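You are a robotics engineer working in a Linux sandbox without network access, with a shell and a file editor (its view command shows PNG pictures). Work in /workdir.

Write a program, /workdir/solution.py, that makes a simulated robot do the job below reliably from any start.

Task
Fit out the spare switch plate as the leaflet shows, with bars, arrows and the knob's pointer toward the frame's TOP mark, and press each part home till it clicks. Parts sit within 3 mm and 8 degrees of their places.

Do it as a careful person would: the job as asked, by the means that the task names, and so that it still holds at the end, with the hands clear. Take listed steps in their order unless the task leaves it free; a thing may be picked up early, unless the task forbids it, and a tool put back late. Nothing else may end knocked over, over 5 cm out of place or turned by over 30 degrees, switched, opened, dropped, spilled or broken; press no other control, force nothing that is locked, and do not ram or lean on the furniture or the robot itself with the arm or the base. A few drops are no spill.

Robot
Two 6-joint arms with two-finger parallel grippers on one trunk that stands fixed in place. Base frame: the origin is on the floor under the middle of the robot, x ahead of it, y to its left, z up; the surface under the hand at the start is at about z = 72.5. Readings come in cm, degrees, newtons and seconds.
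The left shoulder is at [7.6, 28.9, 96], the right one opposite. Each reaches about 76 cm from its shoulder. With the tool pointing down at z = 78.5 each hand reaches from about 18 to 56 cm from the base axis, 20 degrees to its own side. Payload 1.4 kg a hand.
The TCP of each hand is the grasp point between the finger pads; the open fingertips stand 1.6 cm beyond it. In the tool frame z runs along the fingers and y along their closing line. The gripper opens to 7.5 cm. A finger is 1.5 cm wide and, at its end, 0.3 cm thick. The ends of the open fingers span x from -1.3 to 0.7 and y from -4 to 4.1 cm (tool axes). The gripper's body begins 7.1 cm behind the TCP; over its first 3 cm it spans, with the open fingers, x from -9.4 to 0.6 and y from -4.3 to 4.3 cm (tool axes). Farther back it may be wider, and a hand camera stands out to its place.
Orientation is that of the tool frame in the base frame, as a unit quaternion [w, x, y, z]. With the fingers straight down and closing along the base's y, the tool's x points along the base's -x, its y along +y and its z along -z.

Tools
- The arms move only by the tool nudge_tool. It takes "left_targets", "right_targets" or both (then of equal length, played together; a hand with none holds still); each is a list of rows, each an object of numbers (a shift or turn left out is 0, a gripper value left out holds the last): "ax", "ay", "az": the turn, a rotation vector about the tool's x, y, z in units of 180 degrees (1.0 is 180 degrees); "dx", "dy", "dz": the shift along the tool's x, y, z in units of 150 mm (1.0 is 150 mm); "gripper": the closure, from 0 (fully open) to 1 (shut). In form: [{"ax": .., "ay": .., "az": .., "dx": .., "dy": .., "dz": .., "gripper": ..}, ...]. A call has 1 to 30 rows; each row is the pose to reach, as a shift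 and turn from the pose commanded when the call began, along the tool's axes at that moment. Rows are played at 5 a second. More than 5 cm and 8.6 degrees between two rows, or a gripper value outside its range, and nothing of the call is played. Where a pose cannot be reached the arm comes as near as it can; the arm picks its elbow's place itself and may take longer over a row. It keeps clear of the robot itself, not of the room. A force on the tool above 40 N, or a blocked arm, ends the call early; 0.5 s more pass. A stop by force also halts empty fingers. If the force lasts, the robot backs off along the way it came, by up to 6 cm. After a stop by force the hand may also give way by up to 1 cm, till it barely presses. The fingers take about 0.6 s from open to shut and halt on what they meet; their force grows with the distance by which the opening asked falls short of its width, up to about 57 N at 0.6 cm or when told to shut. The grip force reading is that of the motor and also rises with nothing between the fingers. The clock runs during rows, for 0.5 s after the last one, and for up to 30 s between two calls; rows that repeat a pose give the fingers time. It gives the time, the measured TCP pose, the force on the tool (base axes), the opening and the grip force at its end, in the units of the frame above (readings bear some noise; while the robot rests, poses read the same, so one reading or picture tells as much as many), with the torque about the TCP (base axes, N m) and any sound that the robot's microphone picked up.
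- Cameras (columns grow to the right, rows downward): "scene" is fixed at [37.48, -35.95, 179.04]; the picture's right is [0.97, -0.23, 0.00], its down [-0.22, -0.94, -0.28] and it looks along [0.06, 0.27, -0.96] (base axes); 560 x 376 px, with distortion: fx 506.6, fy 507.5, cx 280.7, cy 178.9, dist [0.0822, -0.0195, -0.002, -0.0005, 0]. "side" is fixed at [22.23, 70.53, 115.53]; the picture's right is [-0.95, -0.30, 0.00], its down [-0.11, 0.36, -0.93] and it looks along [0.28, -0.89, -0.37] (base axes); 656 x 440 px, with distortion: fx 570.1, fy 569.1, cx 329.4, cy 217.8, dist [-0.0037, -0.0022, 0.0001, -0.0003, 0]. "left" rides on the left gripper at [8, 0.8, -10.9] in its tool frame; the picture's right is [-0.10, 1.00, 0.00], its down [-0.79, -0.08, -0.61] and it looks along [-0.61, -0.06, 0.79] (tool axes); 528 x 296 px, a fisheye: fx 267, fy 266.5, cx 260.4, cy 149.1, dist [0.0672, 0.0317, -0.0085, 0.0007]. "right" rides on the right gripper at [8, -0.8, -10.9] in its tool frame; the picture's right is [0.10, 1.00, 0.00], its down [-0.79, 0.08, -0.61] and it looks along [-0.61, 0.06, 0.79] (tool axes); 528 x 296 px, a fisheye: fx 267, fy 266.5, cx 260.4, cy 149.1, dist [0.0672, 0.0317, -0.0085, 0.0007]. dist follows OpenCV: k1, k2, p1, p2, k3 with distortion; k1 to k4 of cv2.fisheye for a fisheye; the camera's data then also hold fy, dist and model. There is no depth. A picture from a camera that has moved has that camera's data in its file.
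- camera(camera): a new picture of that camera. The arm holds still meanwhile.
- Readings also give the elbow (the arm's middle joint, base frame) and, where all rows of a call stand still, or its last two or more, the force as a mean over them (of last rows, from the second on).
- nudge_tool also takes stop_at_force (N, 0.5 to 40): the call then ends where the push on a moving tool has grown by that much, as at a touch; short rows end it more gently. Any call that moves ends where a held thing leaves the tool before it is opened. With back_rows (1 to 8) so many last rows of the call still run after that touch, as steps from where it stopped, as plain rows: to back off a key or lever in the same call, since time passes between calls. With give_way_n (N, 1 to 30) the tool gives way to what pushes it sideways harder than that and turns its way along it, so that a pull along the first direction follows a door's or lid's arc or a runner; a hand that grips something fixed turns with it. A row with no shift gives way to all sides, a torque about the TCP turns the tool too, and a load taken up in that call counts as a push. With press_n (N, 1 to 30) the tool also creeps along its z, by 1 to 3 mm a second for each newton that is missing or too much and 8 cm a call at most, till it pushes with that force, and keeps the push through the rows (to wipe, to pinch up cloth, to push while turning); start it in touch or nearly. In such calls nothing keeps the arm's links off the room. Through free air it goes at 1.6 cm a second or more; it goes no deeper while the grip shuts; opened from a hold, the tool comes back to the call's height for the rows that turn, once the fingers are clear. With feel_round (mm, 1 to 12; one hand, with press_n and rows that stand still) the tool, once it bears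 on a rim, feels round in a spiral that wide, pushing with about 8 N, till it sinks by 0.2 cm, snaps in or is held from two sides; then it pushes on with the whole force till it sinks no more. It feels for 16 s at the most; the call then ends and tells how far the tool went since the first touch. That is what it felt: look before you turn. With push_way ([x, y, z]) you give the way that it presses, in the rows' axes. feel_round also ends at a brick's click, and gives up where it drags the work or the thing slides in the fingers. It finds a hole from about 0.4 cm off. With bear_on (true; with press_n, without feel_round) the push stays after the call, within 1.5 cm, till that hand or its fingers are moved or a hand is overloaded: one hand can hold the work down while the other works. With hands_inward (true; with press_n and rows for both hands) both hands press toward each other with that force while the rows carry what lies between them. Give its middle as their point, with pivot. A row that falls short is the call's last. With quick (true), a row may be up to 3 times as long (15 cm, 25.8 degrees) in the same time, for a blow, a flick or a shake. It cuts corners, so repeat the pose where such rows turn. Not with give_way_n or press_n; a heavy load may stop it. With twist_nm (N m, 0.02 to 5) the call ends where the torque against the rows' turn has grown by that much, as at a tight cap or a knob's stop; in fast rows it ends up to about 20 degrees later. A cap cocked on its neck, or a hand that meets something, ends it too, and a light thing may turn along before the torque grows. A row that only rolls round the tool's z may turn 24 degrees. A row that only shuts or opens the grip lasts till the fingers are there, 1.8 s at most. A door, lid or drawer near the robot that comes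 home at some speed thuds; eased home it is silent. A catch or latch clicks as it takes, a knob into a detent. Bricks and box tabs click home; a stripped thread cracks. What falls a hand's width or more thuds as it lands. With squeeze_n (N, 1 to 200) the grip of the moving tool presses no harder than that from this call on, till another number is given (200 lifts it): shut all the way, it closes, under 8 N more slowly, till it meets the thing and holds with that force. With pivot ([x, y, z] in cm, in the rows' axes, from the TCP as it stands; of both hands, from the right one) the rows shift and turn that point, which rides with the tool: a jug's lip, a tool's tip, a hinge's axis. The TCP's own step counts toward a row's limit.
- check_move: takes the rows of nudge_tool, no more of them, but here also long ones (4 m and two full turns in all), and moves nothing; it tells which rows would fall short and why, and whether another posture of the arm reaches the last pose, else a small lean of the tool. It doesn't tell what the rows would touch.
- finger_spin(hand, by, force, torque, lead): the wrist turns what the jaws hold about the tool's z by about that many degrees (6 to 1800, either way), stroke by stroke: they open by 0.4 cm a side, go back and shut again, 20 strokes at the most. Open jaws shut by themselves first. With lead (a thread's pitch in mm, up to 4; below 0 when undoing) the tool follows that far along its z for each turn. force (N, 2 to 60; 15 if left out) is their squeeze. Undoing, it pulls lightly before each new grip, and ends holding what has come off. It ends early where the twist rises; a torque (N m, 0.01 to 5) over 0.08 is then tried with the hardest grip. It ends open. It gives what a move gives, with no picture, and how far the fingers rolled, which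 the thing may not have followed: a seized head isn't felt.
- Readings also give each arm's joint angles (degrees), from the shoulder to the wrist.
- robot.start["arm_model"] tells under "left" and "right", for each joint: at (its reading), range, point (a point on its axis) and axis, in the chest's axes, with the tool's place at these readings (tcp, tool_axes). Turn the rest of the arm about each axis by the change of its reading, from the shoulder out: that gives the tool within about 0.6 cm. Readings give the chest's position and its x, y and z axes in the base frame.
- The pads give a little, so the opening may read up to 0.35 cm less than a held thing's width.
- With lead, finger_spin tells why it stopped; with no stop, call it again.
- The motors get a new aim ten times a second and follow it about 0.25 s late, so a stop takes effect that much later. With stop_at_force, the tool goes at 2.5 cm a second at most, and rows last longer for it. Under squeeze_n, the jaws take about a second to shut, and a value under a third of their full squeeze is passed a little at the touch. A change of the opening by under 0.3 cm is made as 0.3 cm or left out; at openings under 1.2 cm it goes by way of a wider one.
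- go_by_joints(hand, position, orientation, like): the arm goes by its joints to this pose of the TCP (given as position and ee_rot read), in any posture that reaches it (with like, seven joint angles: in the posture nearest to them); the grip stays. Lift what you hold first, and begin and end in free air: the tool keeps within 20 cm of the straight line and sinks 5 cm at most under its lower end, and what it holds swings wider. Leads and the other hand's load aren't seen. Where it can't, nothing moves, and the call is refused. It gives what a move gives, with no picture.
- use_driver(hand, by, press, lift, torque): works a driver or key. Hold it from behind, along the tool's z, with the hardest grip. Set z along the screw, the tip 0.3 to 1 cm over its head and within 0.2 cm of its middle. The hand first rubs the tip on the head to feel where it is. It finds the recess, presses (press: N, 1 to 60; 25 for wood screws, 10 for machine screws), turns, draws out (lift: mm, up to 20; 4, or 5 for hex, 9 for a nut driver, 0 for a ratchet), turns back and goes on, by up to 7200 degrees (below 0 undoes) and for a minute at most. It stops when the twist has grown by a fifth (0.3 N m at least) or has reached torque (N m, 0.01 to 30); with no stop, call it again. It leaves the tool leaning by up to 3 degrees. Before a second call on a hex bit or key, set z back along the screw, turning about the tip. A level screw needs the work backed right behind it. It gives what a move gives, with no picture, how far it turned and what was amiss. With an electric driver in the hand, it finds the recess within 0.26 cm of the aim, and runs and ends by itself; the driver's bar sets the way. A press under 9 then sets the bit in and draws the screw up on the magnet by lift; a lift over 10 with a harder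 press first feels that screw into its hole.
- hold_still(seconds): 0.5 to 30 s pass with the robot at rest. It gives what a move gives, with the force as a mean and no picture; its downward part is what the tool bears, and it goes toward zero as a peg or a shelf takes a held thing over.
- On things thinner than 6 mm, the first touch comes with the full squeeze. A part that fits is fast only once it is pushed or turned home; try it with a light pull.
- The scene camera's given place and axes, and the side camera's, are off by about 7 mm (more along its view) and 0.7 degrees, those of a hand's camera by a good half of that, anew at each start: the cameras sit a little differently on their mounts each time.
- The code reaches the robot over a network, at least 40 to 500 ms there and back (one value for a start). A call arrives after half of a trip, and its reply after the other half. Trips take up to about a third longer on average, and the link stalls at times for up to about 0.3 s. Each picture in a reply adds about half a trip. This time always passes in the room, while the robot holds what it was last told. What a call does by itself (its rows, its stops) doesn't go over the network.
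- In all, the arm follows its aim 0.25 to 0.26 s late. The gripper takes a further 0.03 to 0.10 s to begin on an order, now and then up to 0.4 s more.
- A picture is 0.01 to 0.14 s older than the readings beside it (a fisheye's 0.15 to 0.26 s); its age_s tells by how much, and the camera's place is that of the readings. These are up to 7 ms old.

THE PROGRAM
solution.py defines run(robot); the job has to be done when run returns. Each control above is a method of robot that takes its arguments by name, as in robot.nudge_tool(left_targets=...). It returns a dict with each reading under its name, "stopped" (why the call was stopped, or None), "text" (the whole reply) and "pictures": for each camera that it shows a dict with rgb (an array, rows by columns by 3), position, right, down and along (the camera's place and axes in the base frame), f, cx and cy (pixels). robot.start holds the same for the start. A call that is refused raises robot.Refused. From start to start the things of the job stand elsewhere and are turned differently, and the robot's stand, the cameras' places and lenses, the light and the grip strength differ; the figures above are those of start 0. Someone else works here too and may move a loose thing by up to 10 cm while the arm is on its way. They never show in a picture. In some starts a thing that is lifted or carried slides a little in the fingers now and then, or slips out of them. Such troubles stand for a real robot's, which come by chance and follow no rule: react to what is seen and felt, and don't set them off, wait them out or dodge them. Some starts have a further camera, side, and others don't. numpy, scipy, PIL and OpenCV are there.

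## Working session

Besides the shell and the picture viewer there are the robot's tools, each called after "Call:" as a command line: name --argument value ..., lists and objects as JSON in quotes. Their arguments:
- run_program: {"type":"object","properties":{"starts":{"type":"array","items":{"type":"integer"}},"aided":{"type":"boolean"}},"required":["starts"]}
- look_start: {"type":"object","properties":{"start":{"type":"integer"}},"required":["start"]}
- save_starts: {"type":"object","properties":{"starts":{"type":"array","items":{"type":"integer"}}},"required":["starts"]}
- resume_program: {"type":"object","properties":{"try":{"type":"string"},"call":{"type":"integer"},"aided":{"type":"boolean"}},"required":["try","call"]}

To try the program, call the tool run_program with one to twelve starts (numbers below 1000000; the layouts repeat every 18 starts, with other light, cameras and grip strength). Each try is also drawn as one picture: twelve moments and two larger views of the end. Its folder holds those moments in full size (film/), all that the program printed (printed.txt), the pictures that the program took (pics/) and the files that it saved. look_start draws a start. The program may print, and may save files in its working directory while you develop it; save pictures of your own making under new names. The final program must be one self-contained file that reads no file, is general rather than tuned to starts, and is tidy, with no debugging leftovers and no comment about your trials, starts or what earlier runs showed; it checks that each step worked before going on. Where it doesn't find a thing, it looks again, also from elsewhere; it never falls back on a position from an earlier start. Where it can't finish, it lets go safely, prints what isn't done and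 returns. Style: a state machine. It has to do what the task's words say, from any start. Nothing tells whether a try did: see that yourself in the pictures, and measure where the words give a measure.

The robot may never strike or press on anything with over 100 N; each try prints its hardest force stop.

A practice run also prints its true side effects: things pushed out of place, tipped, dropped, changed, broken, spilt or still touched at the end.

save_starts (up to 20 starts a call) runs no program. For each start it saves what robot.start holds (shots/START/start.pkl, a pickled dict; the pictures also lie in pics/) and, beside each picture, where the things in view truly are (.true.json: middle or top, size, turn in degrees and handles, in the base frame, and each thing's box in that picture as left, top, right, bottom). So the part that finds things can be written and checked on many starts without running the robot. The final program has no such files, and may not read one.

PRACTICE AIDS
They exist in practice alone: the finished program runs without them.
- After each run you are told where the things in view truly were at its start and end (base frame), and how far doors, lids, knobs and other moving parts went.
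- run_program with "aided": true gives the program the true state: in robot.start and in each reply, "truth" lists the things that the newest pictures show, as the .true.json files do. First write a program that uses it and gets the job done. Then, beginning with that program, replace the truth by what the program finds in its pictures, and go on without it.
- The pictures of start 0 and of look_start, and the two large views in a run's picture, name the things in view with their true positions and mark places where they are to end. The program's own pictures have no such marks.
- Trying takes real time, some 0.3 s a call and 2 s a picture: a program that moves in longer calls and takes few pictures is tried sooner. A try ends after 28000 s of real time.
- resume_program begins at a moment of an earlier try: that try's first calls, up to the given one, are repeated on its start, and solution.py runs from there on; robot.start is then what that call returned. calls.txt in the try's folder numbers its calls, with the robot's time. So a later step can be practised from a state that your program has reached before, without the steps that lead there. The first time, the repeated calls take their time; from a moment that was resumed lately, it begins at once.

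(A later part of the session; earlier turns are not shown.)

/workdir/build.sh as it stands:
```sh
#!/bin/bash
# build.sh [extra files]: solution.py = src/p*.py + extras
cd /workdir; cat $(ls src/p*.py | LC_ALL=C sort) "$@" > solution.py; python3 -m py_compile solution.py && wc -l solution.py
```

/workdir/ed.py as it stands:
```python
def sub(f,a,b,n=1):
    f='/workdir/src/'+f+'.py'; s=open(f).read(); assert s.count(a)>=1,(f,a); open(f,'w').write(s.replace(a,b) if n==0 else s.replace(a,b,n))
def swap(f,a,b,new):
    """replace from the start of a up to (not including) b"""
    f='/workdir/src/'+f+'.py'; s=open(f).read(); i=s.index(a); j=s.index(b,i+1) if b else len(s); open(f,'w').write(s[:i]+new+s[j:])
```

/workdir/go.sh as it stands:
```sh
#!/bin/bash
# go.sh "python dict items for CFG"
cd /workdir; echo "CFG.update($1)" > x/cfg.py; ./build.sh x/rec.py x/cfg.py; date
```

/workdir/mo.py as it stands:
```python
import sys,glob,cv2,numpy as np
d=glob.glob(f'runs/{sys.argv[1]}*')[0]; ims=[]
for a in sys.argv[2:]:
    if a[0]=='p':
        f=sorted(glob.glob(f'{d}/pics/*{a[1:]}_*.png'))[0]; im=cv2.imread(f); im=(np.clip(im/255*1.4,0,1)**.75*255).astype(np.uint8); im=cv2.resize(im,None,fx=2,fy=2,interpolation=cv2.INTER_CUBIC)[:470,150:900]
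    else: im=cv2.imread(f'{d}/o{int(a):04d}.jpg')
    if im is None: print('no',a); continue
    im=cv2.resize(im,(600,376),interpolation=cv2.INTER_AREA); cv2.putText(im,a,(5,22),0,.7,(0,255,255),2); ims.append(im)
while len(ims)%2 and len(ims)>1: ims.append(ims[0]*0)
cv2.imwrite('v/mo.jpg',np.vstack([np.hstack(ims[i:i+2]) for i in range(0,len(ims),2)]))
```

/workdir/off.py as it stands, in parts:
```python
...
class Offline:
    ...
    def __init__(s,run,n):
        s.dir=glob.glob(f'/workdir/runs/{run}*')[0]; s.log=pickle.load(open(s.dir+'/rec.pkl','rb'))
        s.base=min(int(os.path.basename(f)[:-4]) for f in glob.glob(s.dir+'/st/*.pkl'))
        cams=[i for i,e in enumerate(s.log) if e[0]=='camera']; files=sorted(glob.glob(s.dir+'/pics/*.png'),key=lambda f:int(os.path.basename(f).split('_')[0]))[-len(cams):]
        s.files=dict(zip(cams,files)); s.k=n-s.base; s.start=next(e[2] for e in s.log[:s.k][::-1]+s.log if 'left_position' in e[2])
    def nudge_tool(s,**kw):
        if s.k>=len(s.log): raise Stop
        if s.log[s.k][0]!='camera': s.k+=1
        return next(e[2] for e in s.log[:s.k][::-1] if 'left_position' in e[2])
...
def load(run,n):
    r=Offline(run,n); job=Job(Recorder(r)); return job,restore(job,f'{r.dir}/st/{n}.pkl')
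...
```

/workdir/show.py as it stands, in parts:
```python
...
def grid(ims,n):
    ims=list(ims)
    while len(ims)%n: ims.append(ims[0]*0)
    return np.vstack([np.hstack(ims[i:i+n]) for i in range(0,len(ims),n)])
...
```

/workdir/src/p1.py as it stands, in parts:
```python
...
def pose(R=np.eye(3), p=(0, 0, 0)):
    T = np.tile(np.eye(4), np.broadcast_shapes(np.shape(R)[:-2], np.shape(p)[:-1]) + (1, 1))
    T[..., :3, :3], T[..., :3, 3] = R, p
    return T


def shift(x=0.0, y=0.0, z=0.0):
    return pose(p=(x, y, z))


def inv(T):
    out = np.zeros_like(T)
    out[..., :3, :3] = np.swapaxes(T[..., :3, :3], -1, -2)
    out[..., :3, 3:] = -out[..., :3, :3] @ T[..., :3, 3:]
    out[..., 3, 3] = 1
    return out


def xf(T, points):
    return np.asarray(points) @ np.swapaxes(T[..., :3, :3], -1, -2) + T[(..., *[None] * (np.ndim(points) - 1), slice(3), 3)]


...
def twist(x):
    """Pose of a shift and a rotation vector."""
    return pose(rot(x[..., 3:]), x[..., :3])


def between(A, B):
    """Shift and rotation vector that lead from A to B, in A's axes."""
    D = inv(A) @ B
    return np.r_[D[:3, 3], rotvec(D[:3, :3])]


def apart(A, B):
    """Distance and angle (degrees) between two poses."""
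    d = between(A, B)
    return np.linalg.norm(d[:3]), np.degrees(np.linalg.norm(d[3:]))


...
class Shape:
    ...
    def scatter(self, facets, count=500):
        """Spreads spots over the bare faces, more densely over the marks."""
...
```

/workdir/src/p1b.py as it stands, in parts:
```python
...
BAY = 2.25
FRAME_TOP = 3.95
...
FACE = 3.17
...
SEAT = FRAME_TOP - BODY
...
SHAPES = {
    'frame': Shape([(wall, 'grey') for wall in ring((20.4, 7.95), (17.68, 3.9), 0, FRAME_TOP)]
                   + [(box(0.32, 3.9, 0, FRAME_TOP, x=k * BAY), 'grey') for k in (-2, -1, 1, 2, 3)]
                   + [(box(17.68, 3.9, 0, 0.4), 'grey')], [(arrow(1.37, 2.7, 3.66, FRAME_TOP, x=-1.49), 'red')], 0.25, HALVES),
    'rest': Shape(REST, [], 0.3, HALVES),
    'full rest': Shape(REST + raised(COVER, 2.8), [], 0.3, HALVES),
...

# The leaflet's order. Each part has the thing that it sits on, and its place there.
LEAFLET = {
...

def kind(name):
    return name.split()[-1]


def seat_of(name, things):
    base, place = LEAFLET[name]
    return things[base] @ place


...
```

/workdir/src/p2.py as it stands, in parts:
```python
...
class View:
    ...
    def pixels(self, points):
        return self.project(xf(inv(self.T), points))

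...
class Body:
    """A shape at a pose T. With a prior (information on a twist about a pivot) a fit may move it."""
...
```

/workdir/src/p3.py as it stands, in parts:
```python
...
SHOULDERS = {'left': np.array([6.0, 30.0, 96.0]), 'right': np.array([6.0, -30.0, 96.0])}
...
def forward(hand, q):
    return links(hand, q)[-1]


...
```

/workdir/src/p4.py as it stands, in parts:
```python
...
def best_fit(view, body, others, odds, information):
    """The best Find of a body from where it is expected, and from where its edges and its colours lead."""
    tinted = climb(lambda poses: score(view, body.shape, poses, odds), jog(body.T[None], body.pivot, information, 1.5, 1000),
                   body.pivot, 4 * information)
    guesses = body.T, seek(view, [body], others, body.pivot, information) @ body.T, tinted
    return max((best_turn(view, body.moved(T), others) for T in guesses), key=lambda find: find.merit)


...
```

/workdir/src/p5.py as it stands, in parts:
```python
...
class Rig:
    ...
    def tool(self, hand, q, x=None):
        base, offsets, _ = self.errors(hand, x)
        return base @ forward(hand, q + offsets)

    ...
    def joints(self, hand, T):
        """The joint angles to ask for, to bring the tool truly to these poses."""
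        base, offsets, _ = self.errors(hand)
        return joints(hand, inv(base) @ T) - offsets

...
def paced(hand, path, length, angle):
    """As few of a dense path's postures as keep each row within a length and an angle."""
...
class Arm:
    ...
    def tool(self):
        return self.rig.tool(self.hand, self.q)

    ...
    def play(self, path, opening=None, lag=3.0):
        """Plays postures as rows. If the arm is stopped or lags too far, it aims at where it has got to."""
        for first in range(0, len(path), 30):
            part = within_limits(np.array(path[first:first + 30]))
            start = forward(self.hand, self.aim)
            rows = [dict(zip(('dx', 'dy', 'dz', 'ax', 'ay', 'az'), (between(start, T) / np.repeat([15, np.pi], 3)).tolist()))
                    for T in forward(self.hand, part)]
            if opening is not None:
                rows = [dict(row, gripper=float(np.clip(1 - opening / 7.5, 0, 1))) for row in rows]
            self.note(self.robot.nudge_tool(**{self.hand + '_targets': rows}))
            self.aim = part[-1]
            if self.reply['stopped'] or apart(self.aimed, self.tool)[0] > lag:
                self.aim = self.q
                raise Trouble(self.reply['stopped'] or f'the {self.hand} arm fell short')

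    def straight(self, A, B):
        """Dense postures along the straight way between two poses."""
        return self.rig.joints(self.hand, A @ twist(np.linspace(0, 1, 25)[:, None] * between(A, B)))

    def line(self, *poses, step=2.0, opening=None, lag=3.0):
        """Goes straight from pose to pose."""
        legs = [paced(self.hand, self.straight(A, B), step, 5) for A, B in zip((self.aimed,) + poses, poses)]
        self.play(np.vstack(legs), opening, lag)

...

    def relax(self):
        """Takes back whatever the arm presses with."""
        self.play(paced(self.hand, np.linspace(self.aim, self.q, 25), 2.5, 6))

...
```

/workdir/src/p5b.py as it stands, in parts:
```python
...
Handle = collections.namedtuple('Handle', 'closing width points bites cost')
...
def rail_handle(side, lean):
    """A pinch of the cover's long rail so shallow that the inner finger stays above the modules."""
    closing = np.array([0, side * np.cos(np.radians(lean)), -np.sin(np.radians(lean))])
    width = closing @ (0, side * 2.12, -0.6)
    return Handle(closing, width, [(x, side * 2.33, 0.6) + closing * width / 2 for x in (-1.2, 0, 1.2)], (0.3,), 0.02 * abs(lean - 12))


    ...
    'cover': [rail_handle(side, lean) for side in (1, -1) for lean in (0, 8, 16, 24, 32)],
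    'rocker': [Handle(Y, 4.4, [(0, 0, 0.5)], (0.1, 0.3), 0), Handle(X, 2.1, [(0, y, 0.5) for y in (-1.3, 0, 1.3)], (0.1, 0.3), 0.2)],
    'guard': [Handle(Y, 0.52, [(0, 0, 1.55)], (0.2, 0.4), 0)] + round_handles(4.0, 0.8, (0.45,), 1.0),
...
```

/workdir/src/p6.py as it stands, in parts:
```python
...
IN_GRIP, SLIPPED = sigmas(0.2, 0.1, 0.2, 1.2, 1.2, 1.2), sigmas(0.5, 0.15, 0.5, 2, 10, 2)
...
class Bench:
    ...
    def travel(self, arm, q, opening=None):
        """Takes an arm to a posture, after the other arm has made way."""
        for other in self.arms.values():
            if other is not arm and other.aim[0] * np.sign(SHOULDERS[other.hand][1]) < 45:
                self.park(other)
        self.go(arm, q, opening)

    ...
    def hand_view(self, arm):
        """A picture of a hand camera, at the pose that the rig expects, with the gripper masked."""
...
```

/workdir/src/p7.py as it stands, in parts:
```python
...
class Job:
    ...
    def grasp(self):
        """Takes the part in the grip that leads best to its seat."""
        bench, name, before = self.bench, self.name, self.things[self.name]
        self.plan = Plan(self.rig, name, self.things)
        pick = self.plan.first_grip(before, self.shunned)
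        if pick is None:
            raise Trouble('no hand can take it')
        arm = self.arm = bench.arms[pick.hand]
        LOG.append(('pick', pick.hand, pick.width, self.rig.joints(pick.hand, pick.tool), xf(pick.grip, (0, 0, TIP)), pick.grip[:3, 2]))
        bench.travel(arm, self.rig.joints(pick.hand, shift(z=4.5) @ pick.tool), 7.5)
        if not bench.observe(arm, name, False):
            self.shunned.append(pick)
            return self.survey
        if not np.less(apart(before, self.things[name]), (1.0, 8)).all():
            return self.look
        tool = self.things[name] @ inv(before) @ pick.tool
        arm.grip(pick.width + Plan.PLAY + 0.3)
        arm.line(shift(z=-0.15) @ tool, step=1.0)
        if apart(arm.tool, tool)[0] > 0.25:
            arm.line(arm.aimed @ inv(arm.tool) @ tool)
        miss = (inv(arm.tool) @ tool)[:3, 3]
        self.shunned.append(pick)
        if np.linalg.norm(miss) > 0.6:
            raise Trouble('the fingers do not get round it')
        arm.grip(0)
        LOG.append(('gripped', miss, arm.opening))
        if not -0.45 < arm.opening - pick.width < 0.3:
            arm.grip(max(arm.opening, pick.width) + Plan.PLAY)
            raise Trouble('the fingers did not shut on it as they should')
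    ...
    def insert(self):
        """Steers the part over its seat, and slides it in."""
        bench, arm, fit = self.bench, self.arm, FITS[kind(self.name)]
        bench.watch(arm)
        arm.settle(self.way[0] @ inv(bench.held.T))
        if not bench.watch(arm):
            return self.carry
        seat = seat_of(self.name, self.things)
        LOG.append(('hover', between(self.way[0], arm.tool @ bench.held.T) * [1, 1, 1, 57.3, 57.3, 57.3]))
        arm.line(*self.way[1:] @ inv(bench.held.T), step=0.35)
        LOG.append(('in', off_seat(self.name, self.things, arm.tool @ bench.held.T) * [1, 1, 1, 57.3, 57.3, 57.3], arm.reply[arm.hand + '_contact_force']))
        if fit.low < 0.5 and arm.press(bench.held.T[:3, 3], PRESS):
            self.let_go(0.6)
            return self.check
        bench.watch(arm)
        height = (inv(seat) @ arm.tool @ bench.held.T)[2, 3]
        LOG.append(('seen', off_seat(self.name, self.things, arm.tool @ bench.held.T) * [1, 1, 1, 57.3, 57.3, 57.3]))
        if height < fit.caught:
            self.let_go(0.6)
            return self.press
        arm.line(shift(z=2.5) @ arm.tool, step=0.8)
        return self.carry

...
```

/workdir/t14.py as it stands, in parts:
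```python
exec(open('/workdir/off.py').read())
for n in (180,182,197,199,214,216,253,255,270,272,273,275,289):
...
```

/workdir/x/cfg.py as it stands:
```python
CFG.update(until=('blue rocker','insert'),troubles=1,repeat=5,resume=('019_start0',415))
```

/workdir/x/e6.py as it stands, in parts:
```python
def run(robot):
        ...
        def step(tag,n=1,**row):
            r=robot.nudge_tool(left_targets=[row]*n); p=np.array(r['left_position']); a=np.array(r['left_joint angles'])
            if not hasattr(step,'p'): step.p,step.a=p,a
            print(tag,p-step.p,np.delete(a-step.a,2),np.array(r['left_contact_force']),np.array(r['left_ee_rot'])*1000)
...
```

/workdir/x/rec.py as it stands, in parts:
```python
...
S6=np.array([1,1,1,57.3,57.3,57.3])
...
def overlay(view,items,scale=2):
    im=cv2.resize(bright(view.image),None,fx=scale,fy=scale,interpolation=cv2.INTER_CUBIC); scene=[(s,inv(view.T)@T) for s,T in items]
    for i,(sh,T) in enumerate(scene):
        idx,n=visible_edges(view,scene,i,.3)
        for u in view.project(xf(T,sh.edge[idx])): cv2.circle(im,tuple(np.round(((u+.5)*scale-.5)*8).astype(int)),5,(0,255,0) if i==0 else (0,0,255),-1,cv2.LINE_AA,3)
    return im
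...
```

View /workdir/v/mo.jpg

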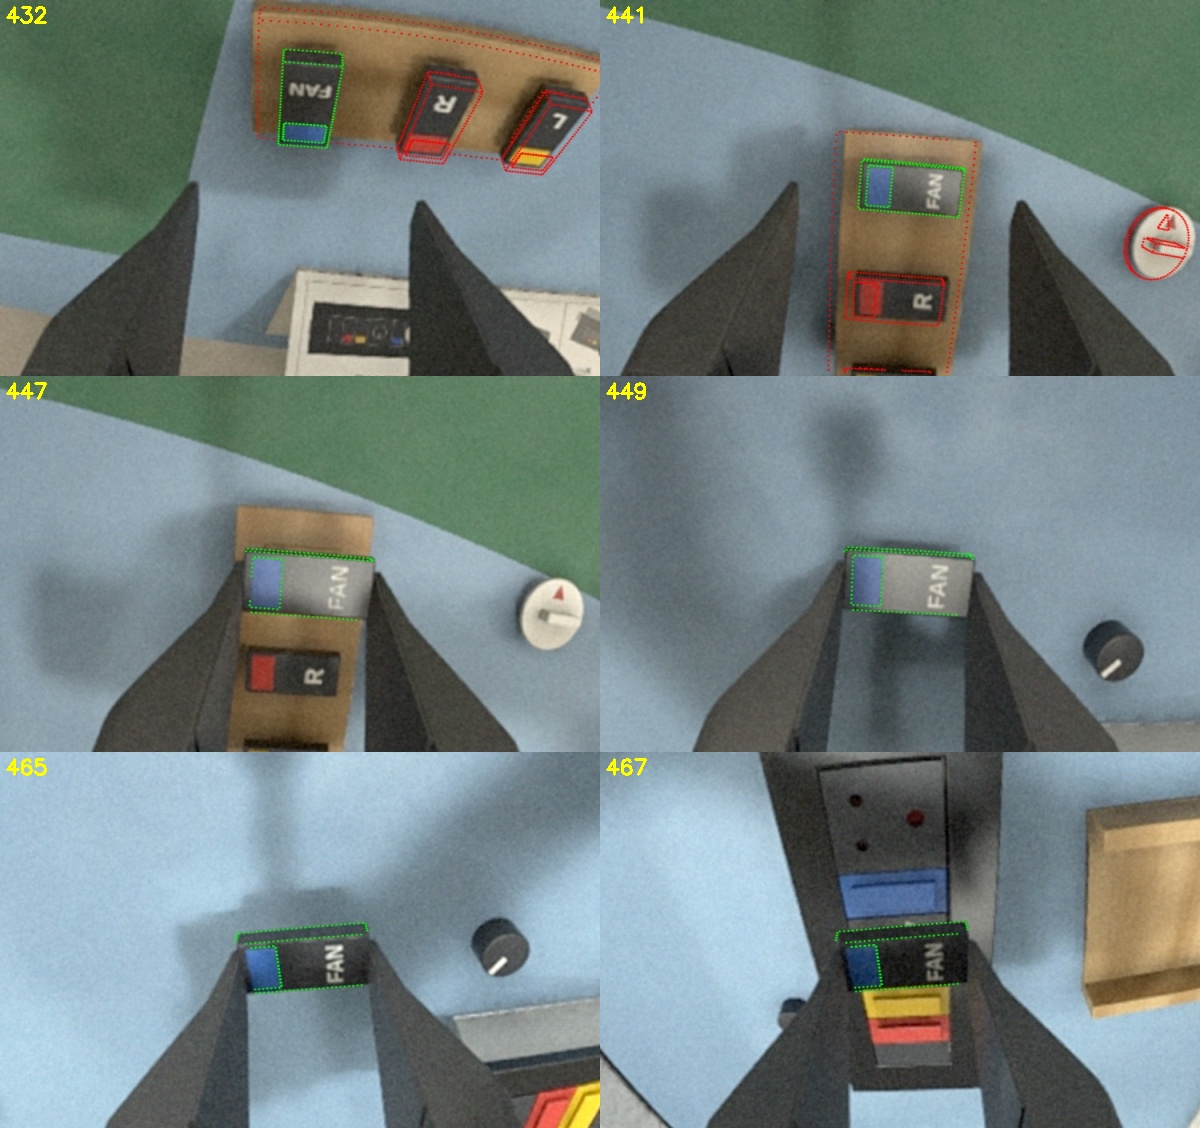

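```bash
cd /workdir; cat > lag.py <<'E'
exec(open('/workdir/off.py').read())
def chain(runs):
    L=[]
    for r,first in runs:
        d=glob.glob(f'/workdir/runs/{r}*')[0]; L=L[:first]+pickle.load(open(d+'/rec.pkl','rb'))
    return L
def rd(r,h):
    w,x,y,z=r[h+'_ee_rot']; return pose(Rotation.from_quat([x,y,z,w]).as_matrix(),r[h+'_position'])
def data(L,st):
    cmd={h:rd(st,h) for h in SHOULDERS}; last={h:np.zeros(6) for h in SHOULDERS}; out=[]
    for i,(n,kw,r) in enumerate(L):
        if n!='nudge_tool': continue
        h='left' if 'left_targets' in kw else 'right'; rows=kw[h+'_targets']
        P=cmd[h]@twist(np.array([[0]*6]+[[w[k] for k in('dx','dy','dz','ax','ay','az')] for w in rows])*np.repeat([15,np.pi],3))
        Q=joints(h,P); cmd[h]=P[-1]; q=joints(h,rd(r,h))
        if r['stopped']: cmd[h]=rd(r,h); continue
        moved=np.abs(Q-Q[-1]).max(1)>1e-4
        if not moved.any(): continue
        k=np.flatnonzero(moved)[-1]
        out.append((i+1,h,Q[-1],q-Q[-1],Q[-1]-Q[max(0,k-3)],Q[-1]-Q[k],len(rows),np.array(r[h+'_contact_force'])))
    return out
if __name__=='__main__':
    L=chain([('015',0),('016',111),('017',146),('018',288),('019',374),('020',415)])
    D=data(L,pickle.load(open('/workdir/shots/0/start.pkl','rb')))
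    D=[d for d in D if np.abs(d[3]).max()<2.0 and d[0]<393]
    import matplotlib; matplotlib.use('Agg'); import matplotlib.pyplot as plt
    f,ax=plt.subplots(2,6,figsize=(16,6))
    for a,h in zip(ax,SHOULDERS):
        for j in range(6):
            E=[d for d in D if d[1]==h]; x=np.array([d[4][j] for d in E]); a[j].scatter(np.arcsinh(x),[d[3][j] for d in E],c=[d[2][1] for d in E],s=10); a[j].set_ylim(-1.2,1.2); a[j].grid()
    plt.tight_layout(); plt.savefig('/workdir/v/o.png',dpi=80)
E
python3 lag.py
```

```text
Traceback (most recent call last):
  File "/workdir/lag.py", line 26, in <module>
    import matplotlib; matplotlib.use('Agg'); import matplotlib.pyplot as plt
    ^^^^^^^^^^^^^^^^^
ModuleNotFoundError: No module named 'matplotlib'
```

```bash
cd /workdir; python3 - <<'E'
s=open('lag.py').read(); s=s[:s.index('    import matplotlib')]+'''    im=np.full((600,1500,3),255,np.uint8)
    for r,h in enumerate(SHOULDERS):
        for j in range(6):
            cx,cy=125+250*j,150+300*r
            for v in(-1,-.5,0,.5,1): cv2.line(im,(cx-115,cy-int(v*120)),(cx+115,cy-int(v*120)),(200,200,200) if v else (0,0,0))
            cv2.line(im,(cx,cy-140),(cx,cy+140),(0,0,0))
            for d in D:
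                if d[1]==h: cv2.circle(im,(int(cx+30*np.arcsinh(d[4][j]*2)*.8),int(cy-120*d[3][j])),2,(0,0,255) if d[2][1]>55 else (255,0,0),-1)
    cv2.imwrite('/workdir/v/o.png',im)
'''
open('lag.py','w').write(s)
E
python3 lag.py
```

```text
(no output)
```

View /workdir/v/o.png

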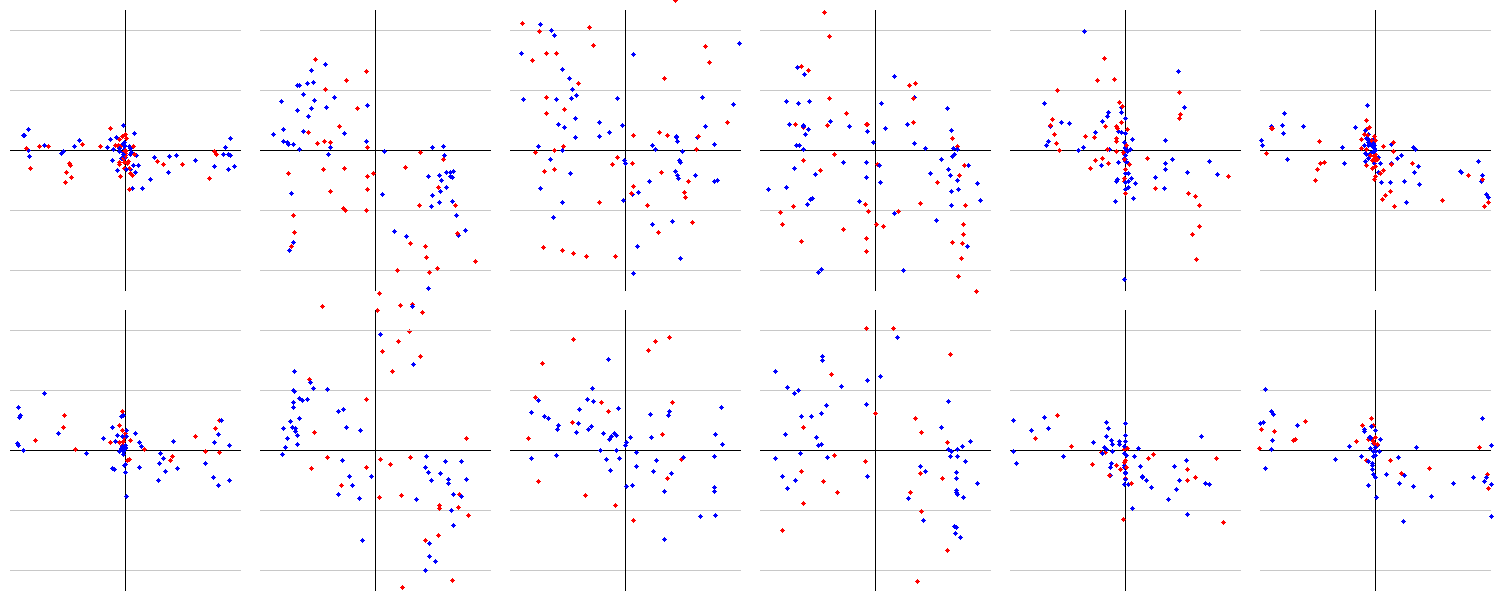

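```bash
cd /workdir; cat > lag2.py <<'E'
__name__='x'; exec(open('/workdir/lag.py').read())
from scipy.optimize import least_squares
L=chain([('015',0),('016',111),('017',146),('018',288),('019',374),('020',415)])
D=data(L,pickle.load(open('/workdir/shots/0/start.pkl','rb')))
D=[d for d in D if np.abs(d[3]).max()<1.6 and (d[0]<393 or d[1]=='right') and abs(d[7][2])<3 and np.abs(d[4]).max()>1.0]
im=np.full((600,1500,3),255,np.uint8)
for r,h in enumerate(SHOULDERS):
    E=[d for d in D if d[1]==h]; Q=np.array([d[2] for d in E]); q=Q+np.array([d[3] for d in E]); dq=np.array([d[4] for d in E]); P=forward(h,Q); c=shift(35,0,85)
    def lagf(x): return q-joints(h,c@twist(x[:6])@inv(c)@P)
    reach=np.hypot(*(P[:,:2,3]-SHOULDERS[h][:2]).T)[:,None]/40-1
    def res(x): return (lagf(x)+(x[6:12]+reach*x[18:24])*np.tanh(dq/.3)-x[12:18]*(reach+1)*[0,1,1,1,0,0]).ravel()
    s=least_squares(lambda x:np.r_[res(x),.3*x[12:]],np.zeros(24),loss='soft_l1',f_scale=.2); x=s.x; print(h,len(E),x[:6]*S6,'\n phi',x[6:12],x[18:24],'sag',x[12:18],'\n rms',res(x).reshape(-1,6).std(0))
    lg=lagf(x); e1=forward(h,q)[:,:3,3]-forward(h,q-lg)[:,:3,3]; e2=forward(h,q)[:,:3,3]-forward(h,q-res(x).reshape(-1,6))[:,:3,3]; print(' tip raw',e1.mean(0),e1.std(0),'after',e2.std(0))
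    for j in range(6):
        cx,cy=125+250*j,150+300*r
        for v in(-1,-.5,0,.5,1): cv2.line(im,(cx-115,cy-int(v*120)),(cx+115,cy-int(v*120)),(200,200,200) if v else (0,0,0))
        cv2.line(im,(cx,cy-140),(cx,cy+140),(0,0,0))
        for a,b,k in zip(dq,lg,Q): cv2.circle(im,(int(cx+24*np.arcsinh(a[j]*2)),int(cy-120*b[j])),2,(0,0,255) if k[1]>55 else (255,0,0),-1)
cv2.imwrite('/workdir/v/o.png',im)
E
python3 lag2.py
```

```text
left 79 [-0.06 -0.   -0.12  0.02  0.08 -0.03] 
 phi [0.07 0.25 0.14 0.06 0.15 0.16] [ 0.08  0.01  0.28  0.23 -0.07  0.07] sag [-0.   -0.15 -0.03  0.07  0.    0.  ] 
 rms [0.09 0.35 0.45 0.36 0.24 0.13]
 tip raw [ 0.   -0.    0.09] [0.14 0.11 0.32] after [0.17 0.09 0.28]
right 67 [-0.   -0.02 -0.03 -0.08 -0.02  0.09] 
 phi [0.06 0.37 0.15 0.14 0.13 0.18] [-0.04  0.46 -0.28 -0.3   0.01  0.03] sag [-0.    0.02  0.1  -0.    0.    0.  ] 
 rms [0.14 0.37 0.55 0.43 0.15 0.15]
 tip raw [-0.01 -0.01 -0.03] [0.13 0.1  0.26] after [0.14 0.09 0.2 ]
```

View /workdir/v/o.png

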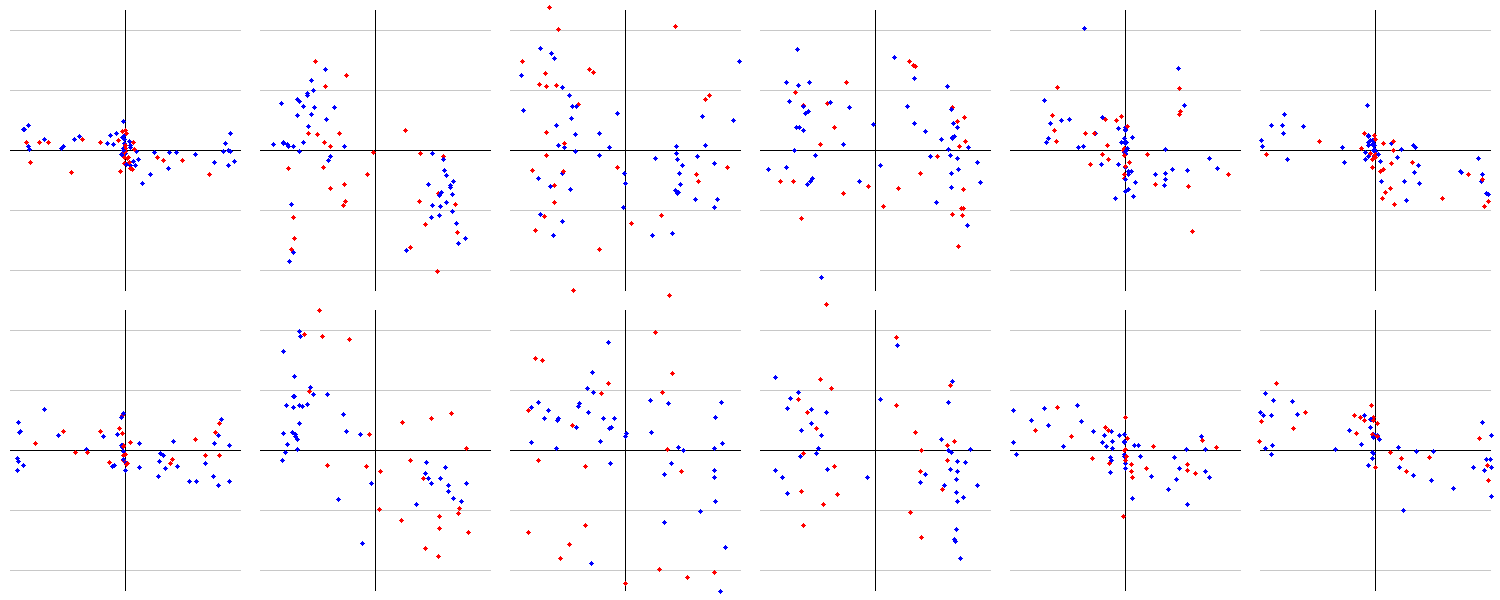

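```bash
cd /workdir; python3 - <<'E'
from ed import *
swap('p1b',"# The leaflet's order","def kind",'''# The leaflet's order, and each part's place on the frame.
LEAFLET = {
    'socket': shift(-3 * BAY, 0, SEAT),
    'regulator': shift(0, 0, SEAT),
    'blue switch': shift(-1.5 * BAY, 0, SEAT),
    'yellow switch': shift(1.5 * BAY, 0, SEAT),
    'red switch': shift(2.5 * BAY, 0, SEAT),
    'blank': shift(3.5 * BAY, 0, SEAT),
    'cover': shift(z=FRAME_TOP),
    'blue rocker': shift(-1.5 * BAY, 0, SEAT + FACE),
    'yellow rocker': shift(1.5 * BAY, 0, SEAT + FACE),
    'red rocker': shift(2.5 * BAY, 0, SEAT + FACE),
    'guard': shift(-3 * BAY, 0, SEAT + FACE - 0.65),
    'knob': shift(0, 0, SEAT + FACE),
}


''')
sub('p1b','''    base, place = LEAFLET[name]
    return things[base] @ place
''','''    return things['frame'] @ LEAFLET[name]
''')
swap('p5',"    def line(","    def relax",'''    def line(self, *poses, step=2.0, shake=0.0):
        """Goes straight from pose to pose. A fading shake at the end frees the joints from their friction."""
        legs = [paced(self.hand, self.straight(A, B), step, 5) for A, B in zip((self.aimed,) + poses, poses)]
        self.play(np.vstack(legs + [legs[-1][-1] + shake * self.SHAKE] * bool(shake)))

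    def settle(self, T):
        """Goes the short way to a pose in free air, and takes the place where it comes to rest for its aim."""
        self.line(T, shake=1.0)
        self.aim = self.q

''')
sub('p7','''        bench.travel(arm, self.rig.joints(pick.hand, shift(z=4.5) @ pick.tool), 7.5)
''','''        bench.travel(arm, self.rig.joints(pick.hand, shift(z=4.5) @ pick.tool), 7.5)
        arm.settle(arm.aimed)
''')
sub('p7','''        arm.line(shift(z=-0.15) @ tool, step=1.0)
        if apart(arm.tool, tool)[0] > 0.25:
            arm.line(arm.aimed @ inv(arm.tool) @ tool)
''','''        arm.line(tool, step=1.0, shake=0.8)
''')
sub('p5b',"[Handle(Y, 4.4, [(0, 0, 0.5)], (0.1, 0.3), 0), Handle(X, 2.1, [(0, y, 0.5) for y in (-1.3, 0, 1.3)], (0.1, 0.3), 0.2)]",
 "[Handle(Y, 4.4, [(0, 0, 0.5)], (0.15, 0.3), 0), Handle(X, 2.1, [(0, y, 0.5) for y in (-1.3, 0, 1.3)], (0.15, 0.3), 0.5)]")
sub('p5b',"(0.3,), 0.02 * abs(lean - 12))","(0.35,), 0.02 * abs(lean - 12))")
E
./go.sh "until=('guard','survey'),troubles=1,repeat=4,resume=('020_start0',426)"
```

```text
1789 solution.py
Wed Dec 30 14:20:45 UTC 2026
```

Call:
resume_program --try "020_start0" --call 426

```text
start 0: the program ran to its end; ended at 790 s after 65 calls; force stops 0; side effects: yellow rocker is still touched; picture: runs/021_start0/film.png
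truly, at the start (base frame, cm): socket module middle [68.8, -11.0, 74.1], turned -146.0 degrees; fan regulator middle [50.2, 25.3, 74.5], turned 58.0 degrees; blank module middle [50.5, -18.2, 73.5], turned 106.0 degrees; blue switch module middle [31.9, -9.7, 73.5], turned 118.0 degrees; blue barred rocker middle [61.3, -34.3, 74.6], turned -75.0 degrees; yellow switch module middle [59.7, -16.2, 73.5], turned -145.0 degrees; yellow barred rocker middle [58.6, -24.2, 74.6], turned -75.0 degrees; red switch module middle [37.7, -25.4, 73.5], turned -12.0 degrees; red barred rocker middle [59.9, -29.3, 74.6], turned -75.0 degrees; regulator knob middle [39.6, -0.6, 73.2], turned -130.0 degrees; socket guard middle [47.3, -36.2, 73.6], turned -168.0 degrees; plate cover middle [63.3, 7.1, 75.7], turned -81.0 degrees; cover rest middle [63.3, 7.1, 73.9], turned -81.0 degrees; cream towel middle [61.4, -58.7, 74.3], its own corners [[50.8, -63.3, 73.0], [60.0, -66.4, 73.0], [73.3, -70.0, 72.9], [52.8, -59.1, 78.2]], 32% lying open
truly, at the end (base frame, cm): socket module middle [48.0, 14.5, 75.7], turned -90.0 degrees; fan regulator middle [48.0, 7.8, 76.2], turned -89.0 degrees; blank module middle [48.0, -0.1, 75.7], turned -90.0 degrees; blue switch module middle [48.0, 11.2, 75.9], turned -90.0 degrees; blue barred rocker middle [48.0, 11.2, 77.7], turned -90.0 degrees; yellow switch module middle [48.0, 4.4, 75.9], turned -90.0 degrees; yellow barred rocker middle [49.3, 4.6, 78.1], turned -90.0 degrees; red switch module middle [48.0, 2.2, 75.9], turned 90.0 degrees; red barred rocker middle [59.7, -29.3, 74.6], turned -74.0 degrees; regulator knob middle [39.6, -0.6, 73.2], turned -130.0 degrees; socket guard middle [47.3, -36.2, 73.6], turned -168.0 degrees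; plate cover middle [48.0, 7.8, 76.9], turned -90.0 degrees; cover rest middle [63.3, 7.1, 73.9], turned -81.0 degrees; rocker board middle [59.7, -29.3, 73.5], turned -75.0 degrees; switch plate leaflet middle [86.1, -6.1, 85.8], turned -82.0 degrees
2, 0.66, 0.66, 0.66] 962
    watch True 0.87 62 [(0.99, 103), (0.8, 109), (0.83, 83), (0.7, 46), (0.68, 69), (0.69, 113), (0.95, 41), (0.48, 412)]
    bearing [0.88] 903
    watch True 0.84 64 [(0.93, 109), (0.8, 76), (0.91, 65), (0.59, 22), (0.76, 95), (0.65, 101), (1.0, 27), (0.97, 360)]
    hover [ 0.69 -0.84 -0.72 -2.41 -1.15 -0.39]
    in [-0.1   0.08  0.03  0.73 -0.08 -0.29] [-1.0, -1.6, 0.7]
    press 5 [47.77 12.54 77.12] [-5.7, -7.2, 5.4] 0
    press 11 [47.64 12.51 76.99] [0.5, 0.5, 10.4] 0
    press 16 [47.51 12.42 76.84] [-0.5, -0.9, 15.6] 0
    ODD 461 {'heard': 'snap'}
    press 20 [47.46 12.21 76.62] [1.2, 1.8, 19.1] 1
[465 t=742 cpu=8] blue rocker check
    bearing [0.75, 0.86] 842
    inspect blue rocker 0.69 0.72 119 [-0.01  0.14 -0.06  1.92  0.14 -0.37]
[467 t=744 cpu=10] blue rocker choose
[467 t=744 cpu=10] yellow rocker survey
    recheck yellow rocker:0.68/0.06 red rocker:0.79/0.09 rest:0.9/0.07 guard:0.92/0.0
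[468 t=744 cpu=10] yellow rocker look
    observe yellow rocker [('yellow rocker', 0.68), ('yellow rocker', 0.67)]
[470 t=750 cpu=11] yellow rocker grasp
    pick right 2.1 [ 5.41 64.86 54.75 47.2   3.34 -6.6 ] [ 0.   -1.21  0.37] [ 0.    0.26 -0.97]
    observe yellow rocker [('yellow rocker', 0.83)]
    gripped [0.19 0.02 0.23] 2.0
[477 t=769 cpu=11] yellow rocker carry
    held [0.74, 0.86] [ 0.24  0.02 -0.83  0.99  3.49  0.56] 2.0
    held [0.69, 0.7] [ 0.04 -0.02 -0.07 -0.11  0.41  0.  ] 2.0
[480 t=773 cpu=12] yellow rocker insert
    bearing [0.71, 0.71, 0.71, 0.71] 960
    watch True 0.91 70 [(0.79, 42), (0.94, 109), (0.89, 85), (0.93, 60), (0.72, 96), (0.53, 30), (0.6, 414), (0.68, 134)]
    bearing [0.79] 937
    watch True 0.99 76 [(0.96, 106), (0.76, 105), (0.75, 81), (0.74, 43), (0.61, 83), (0.65, 43), (0.84, 406), (0.73, 132)]
    hover [ 0.09 -0.01  0.03 -0.24 -0.07  0.74]
    in [-0.09  0.29  0.99  1.6   0.24 -0.04] [-2.9, -3.7, 4.3]
    press 5 [47.94  5.84 78.14] [-4.0, -4.2, 3.4] 0
    press 11 [47.82  5.85 78.09] [8.1, 5.7, 10.5] 0
    press 16 [47.78  5.71 77.95] [3.1, 2.9, 16.0] 0
    press 20 [47.64  5.69 77.85] [-2.6, -4.4, 19.7] 0
    press 24 [47.48  5.51 77.52] [-1.2, -1.5, 22.3] 0
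    press 27 [47.45  5.46 77.41] [-2.1, -2.0, 25.7] 0
    ODD 491 {'stopped in row 2 (right hand)': 'the arm was blocked; the commanded pose is now the measured one'}
yellow rocker: stopped in row 2 (right hand): the arm was blocked; the commanded pose is now the measured one
[491 t=790 cpu=14] yellow rocker recover
STOPPED
```

```bash
cd /workdir; cut -c1-200 runs/021_start0/printed.txt | head -26;  ls runs/021_start0/o*.jpg | xargs -n1 basename | tr '\n' ' '; python3 mo.py 021 454 456 467 473 478 483
```

```text
[426 t=671 cpu=1] blue rocker survey
    recheck yellow rocker:0.69/0.01 red rocker:0.71/0.01 blue rocker:0.8/0.01 guard:0.91/0.0
[427 t=671 cpu=1] blue rocker look
    observe blue rocker [('blue rocker', 0.78), ('blue rocker', 0.85)]
[430 t=681 cpu=1] blue rocker grasp
    pick right 2.1 [ -7.45  58.35  71.17  24.47  12.23 -17.77] [ 0.   -1.18  0.4 ] [ 0.    0.5  -0.87]
    observe blue rocker [('blue rocker', 0.83)]
    gripped [0.26 0.06 0.17] 2.0
[437 t=697 cpu=2] blue rocker carry
    held [0.61, 0.63] [ 0.27  0.01 -0.33  0.18 -1.63 -0.01] 2.0
    held [0.55, 0.47] [ 0.07  0.03 -0.05  0.69 -0.89  0.44] 2.0
[440 t=703 cpu=3] blue rocker insert
    bearing [0.47, 0.82] 810
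    watch True 0.96 48 [(0.96, 23), (0.76, 78), (0.73, 73), (0.69, 42), (0.76, 70), (0.67, 109), (0.97, 29), (0.91, 386)]
    bearing [0.82] 848
    watch True 0.81 59 [(1.0, 52), (0.81, 74), (0.78, 86), (0.32, 44), (0.74, 98), (0.65, 115), (1.0, 27), (0.92, 376)]
    hover [ 0.09 -0.04 -0.28 -0.25 -0.43  0.21]
    in [-0.47 -0.01  0.38  1.1   0.93 -0.03] [6.1, 6.7, 0.5]
    press 5 [47.54 13.03 77.53] [6.6, 8.3, 2.2] 0
    press 11 [47.39 12.92 77.32] [3.2, 3.3, 9.3] 0
    press 16 [47.16 12.87 77.16] [5.0, 5.1, 13.8] 0
    press 20 [47.11 12.65 76.99] [3.7, 2.4, 18.8] 0
    ODD 449 {'stopped in row 3 (right hand)': 'the arm was blocked; the commanded pose is now the measured one'}
blue rocker: stopped in row 3 (right hand): the arm was blocked; the commanded pose is now the measured one
[449 t=719 cpu=5] blue rocker recover
[450 t=720 cpu=5] blue rocker carry
o0430.jpg o0433.jpg o0438.jpg o0440.jpg o0441.jpg o0443.jpg o0451.jpg o0453.jpg o0454.jpg o0456.jpg o0467.jpg o0470.jpg o0473.jpg o0478.jpg o0480.jpg o0481.jpg o0483.jpg 
```

View /workdir/v/mo.jpg

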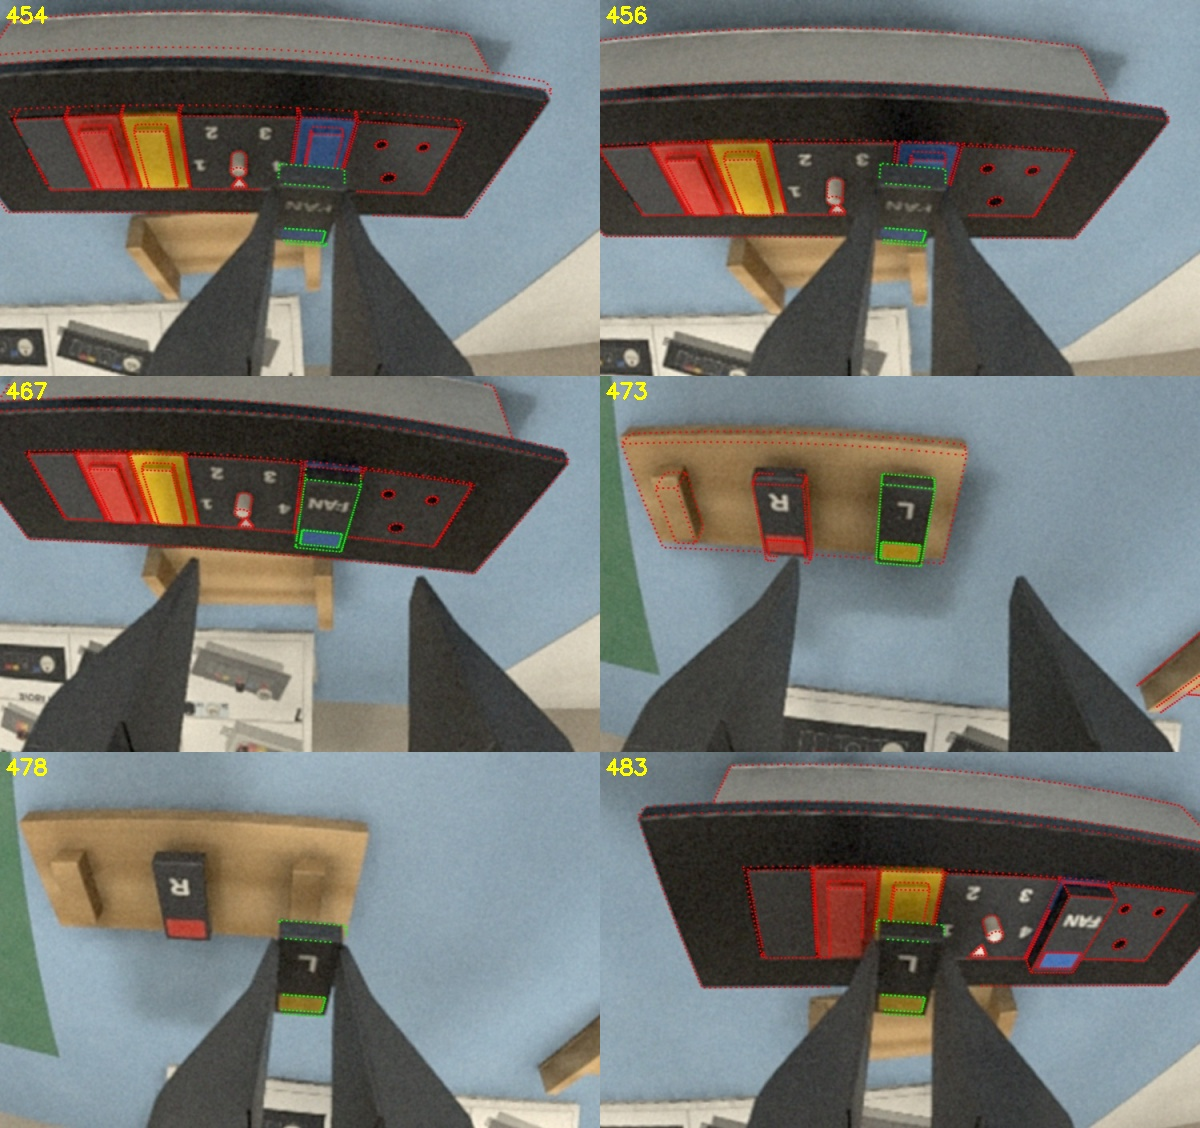

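```bash
cd /workdir; cat > t14.py <<'E'
exec(open('/workdir/off.py').read())
rows=[]
for n in (437,477):
    job,_=load('021',n); b=job.bench; arm=job.arm; before=b.held.T
    view=b.hand_view(arm); shape=SHAPES[b.held.name]; ims=[]
    c=(view.pixels(xf(arm.tool@before,shape.centre))*5).astype(int)
    crop=lambda im: im[c[1]-200:c[1]+200,c[0]-150:c[0]+150]
    ims.append(crop(overlay(view,[],5))); ims.append(crop(overlay(view,[(shape,arm.tool@before)],5)))
    for prior in (IN_GRIP,SLIPPED):
        f=best_fit(view,Body(shape,arm.tool@before,prior,arm.tool@shift(z=1),held=True),[],view.odds,prior); print(f.merit,f.body.match,f.body.points,between(arm.tool,f.body.T@inv(before))*S6)
        ims.append(crop(overlay(view,[(shape,f.body.T)],5)))
    rows.append(np.hstack(ims))
cv2.imwrite('/workdir/v/o.jpg',np.vstack(rows))
E
python3 t14.py; python3 -c "
import json,glob
for t in json.load(open(glob.glob('shots/0/**/*scene*.true.json',recursive=True)[0])): print({k:v for k,v in t.items() if k!='box'})" | cut -c1-200
```

```text
0.6145836196054351 0.7903225806451613 62 [ 0.27  0.01 -0.33  0.18 -1.63 -0.01]
0.6312569478615069 0.819672131147541 61 [ 0.34  0.   -0.47  0.43 -1.28  0.01]
0.7402337641366054 0.8554216867469879 83 [-0.13  0.01 -0.17 -0.15  1.15 -0.45]
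0.8629267724268406 0.975 80 [ 0.24  0.02 -0.85  1.03  3.54  0.59]Traceback (most recent call last):
  File "<string>", line 3, in <module>
    for t in json.load(open(glob.glob('shots/0/**/*scene*.true.json',recursive=True)[0])): print({k:v for k,v in t.items() if k!='box'})
                                                                                                                 ^^^^^^^
AttributeError: 'str' object has no attribute 'items'
```

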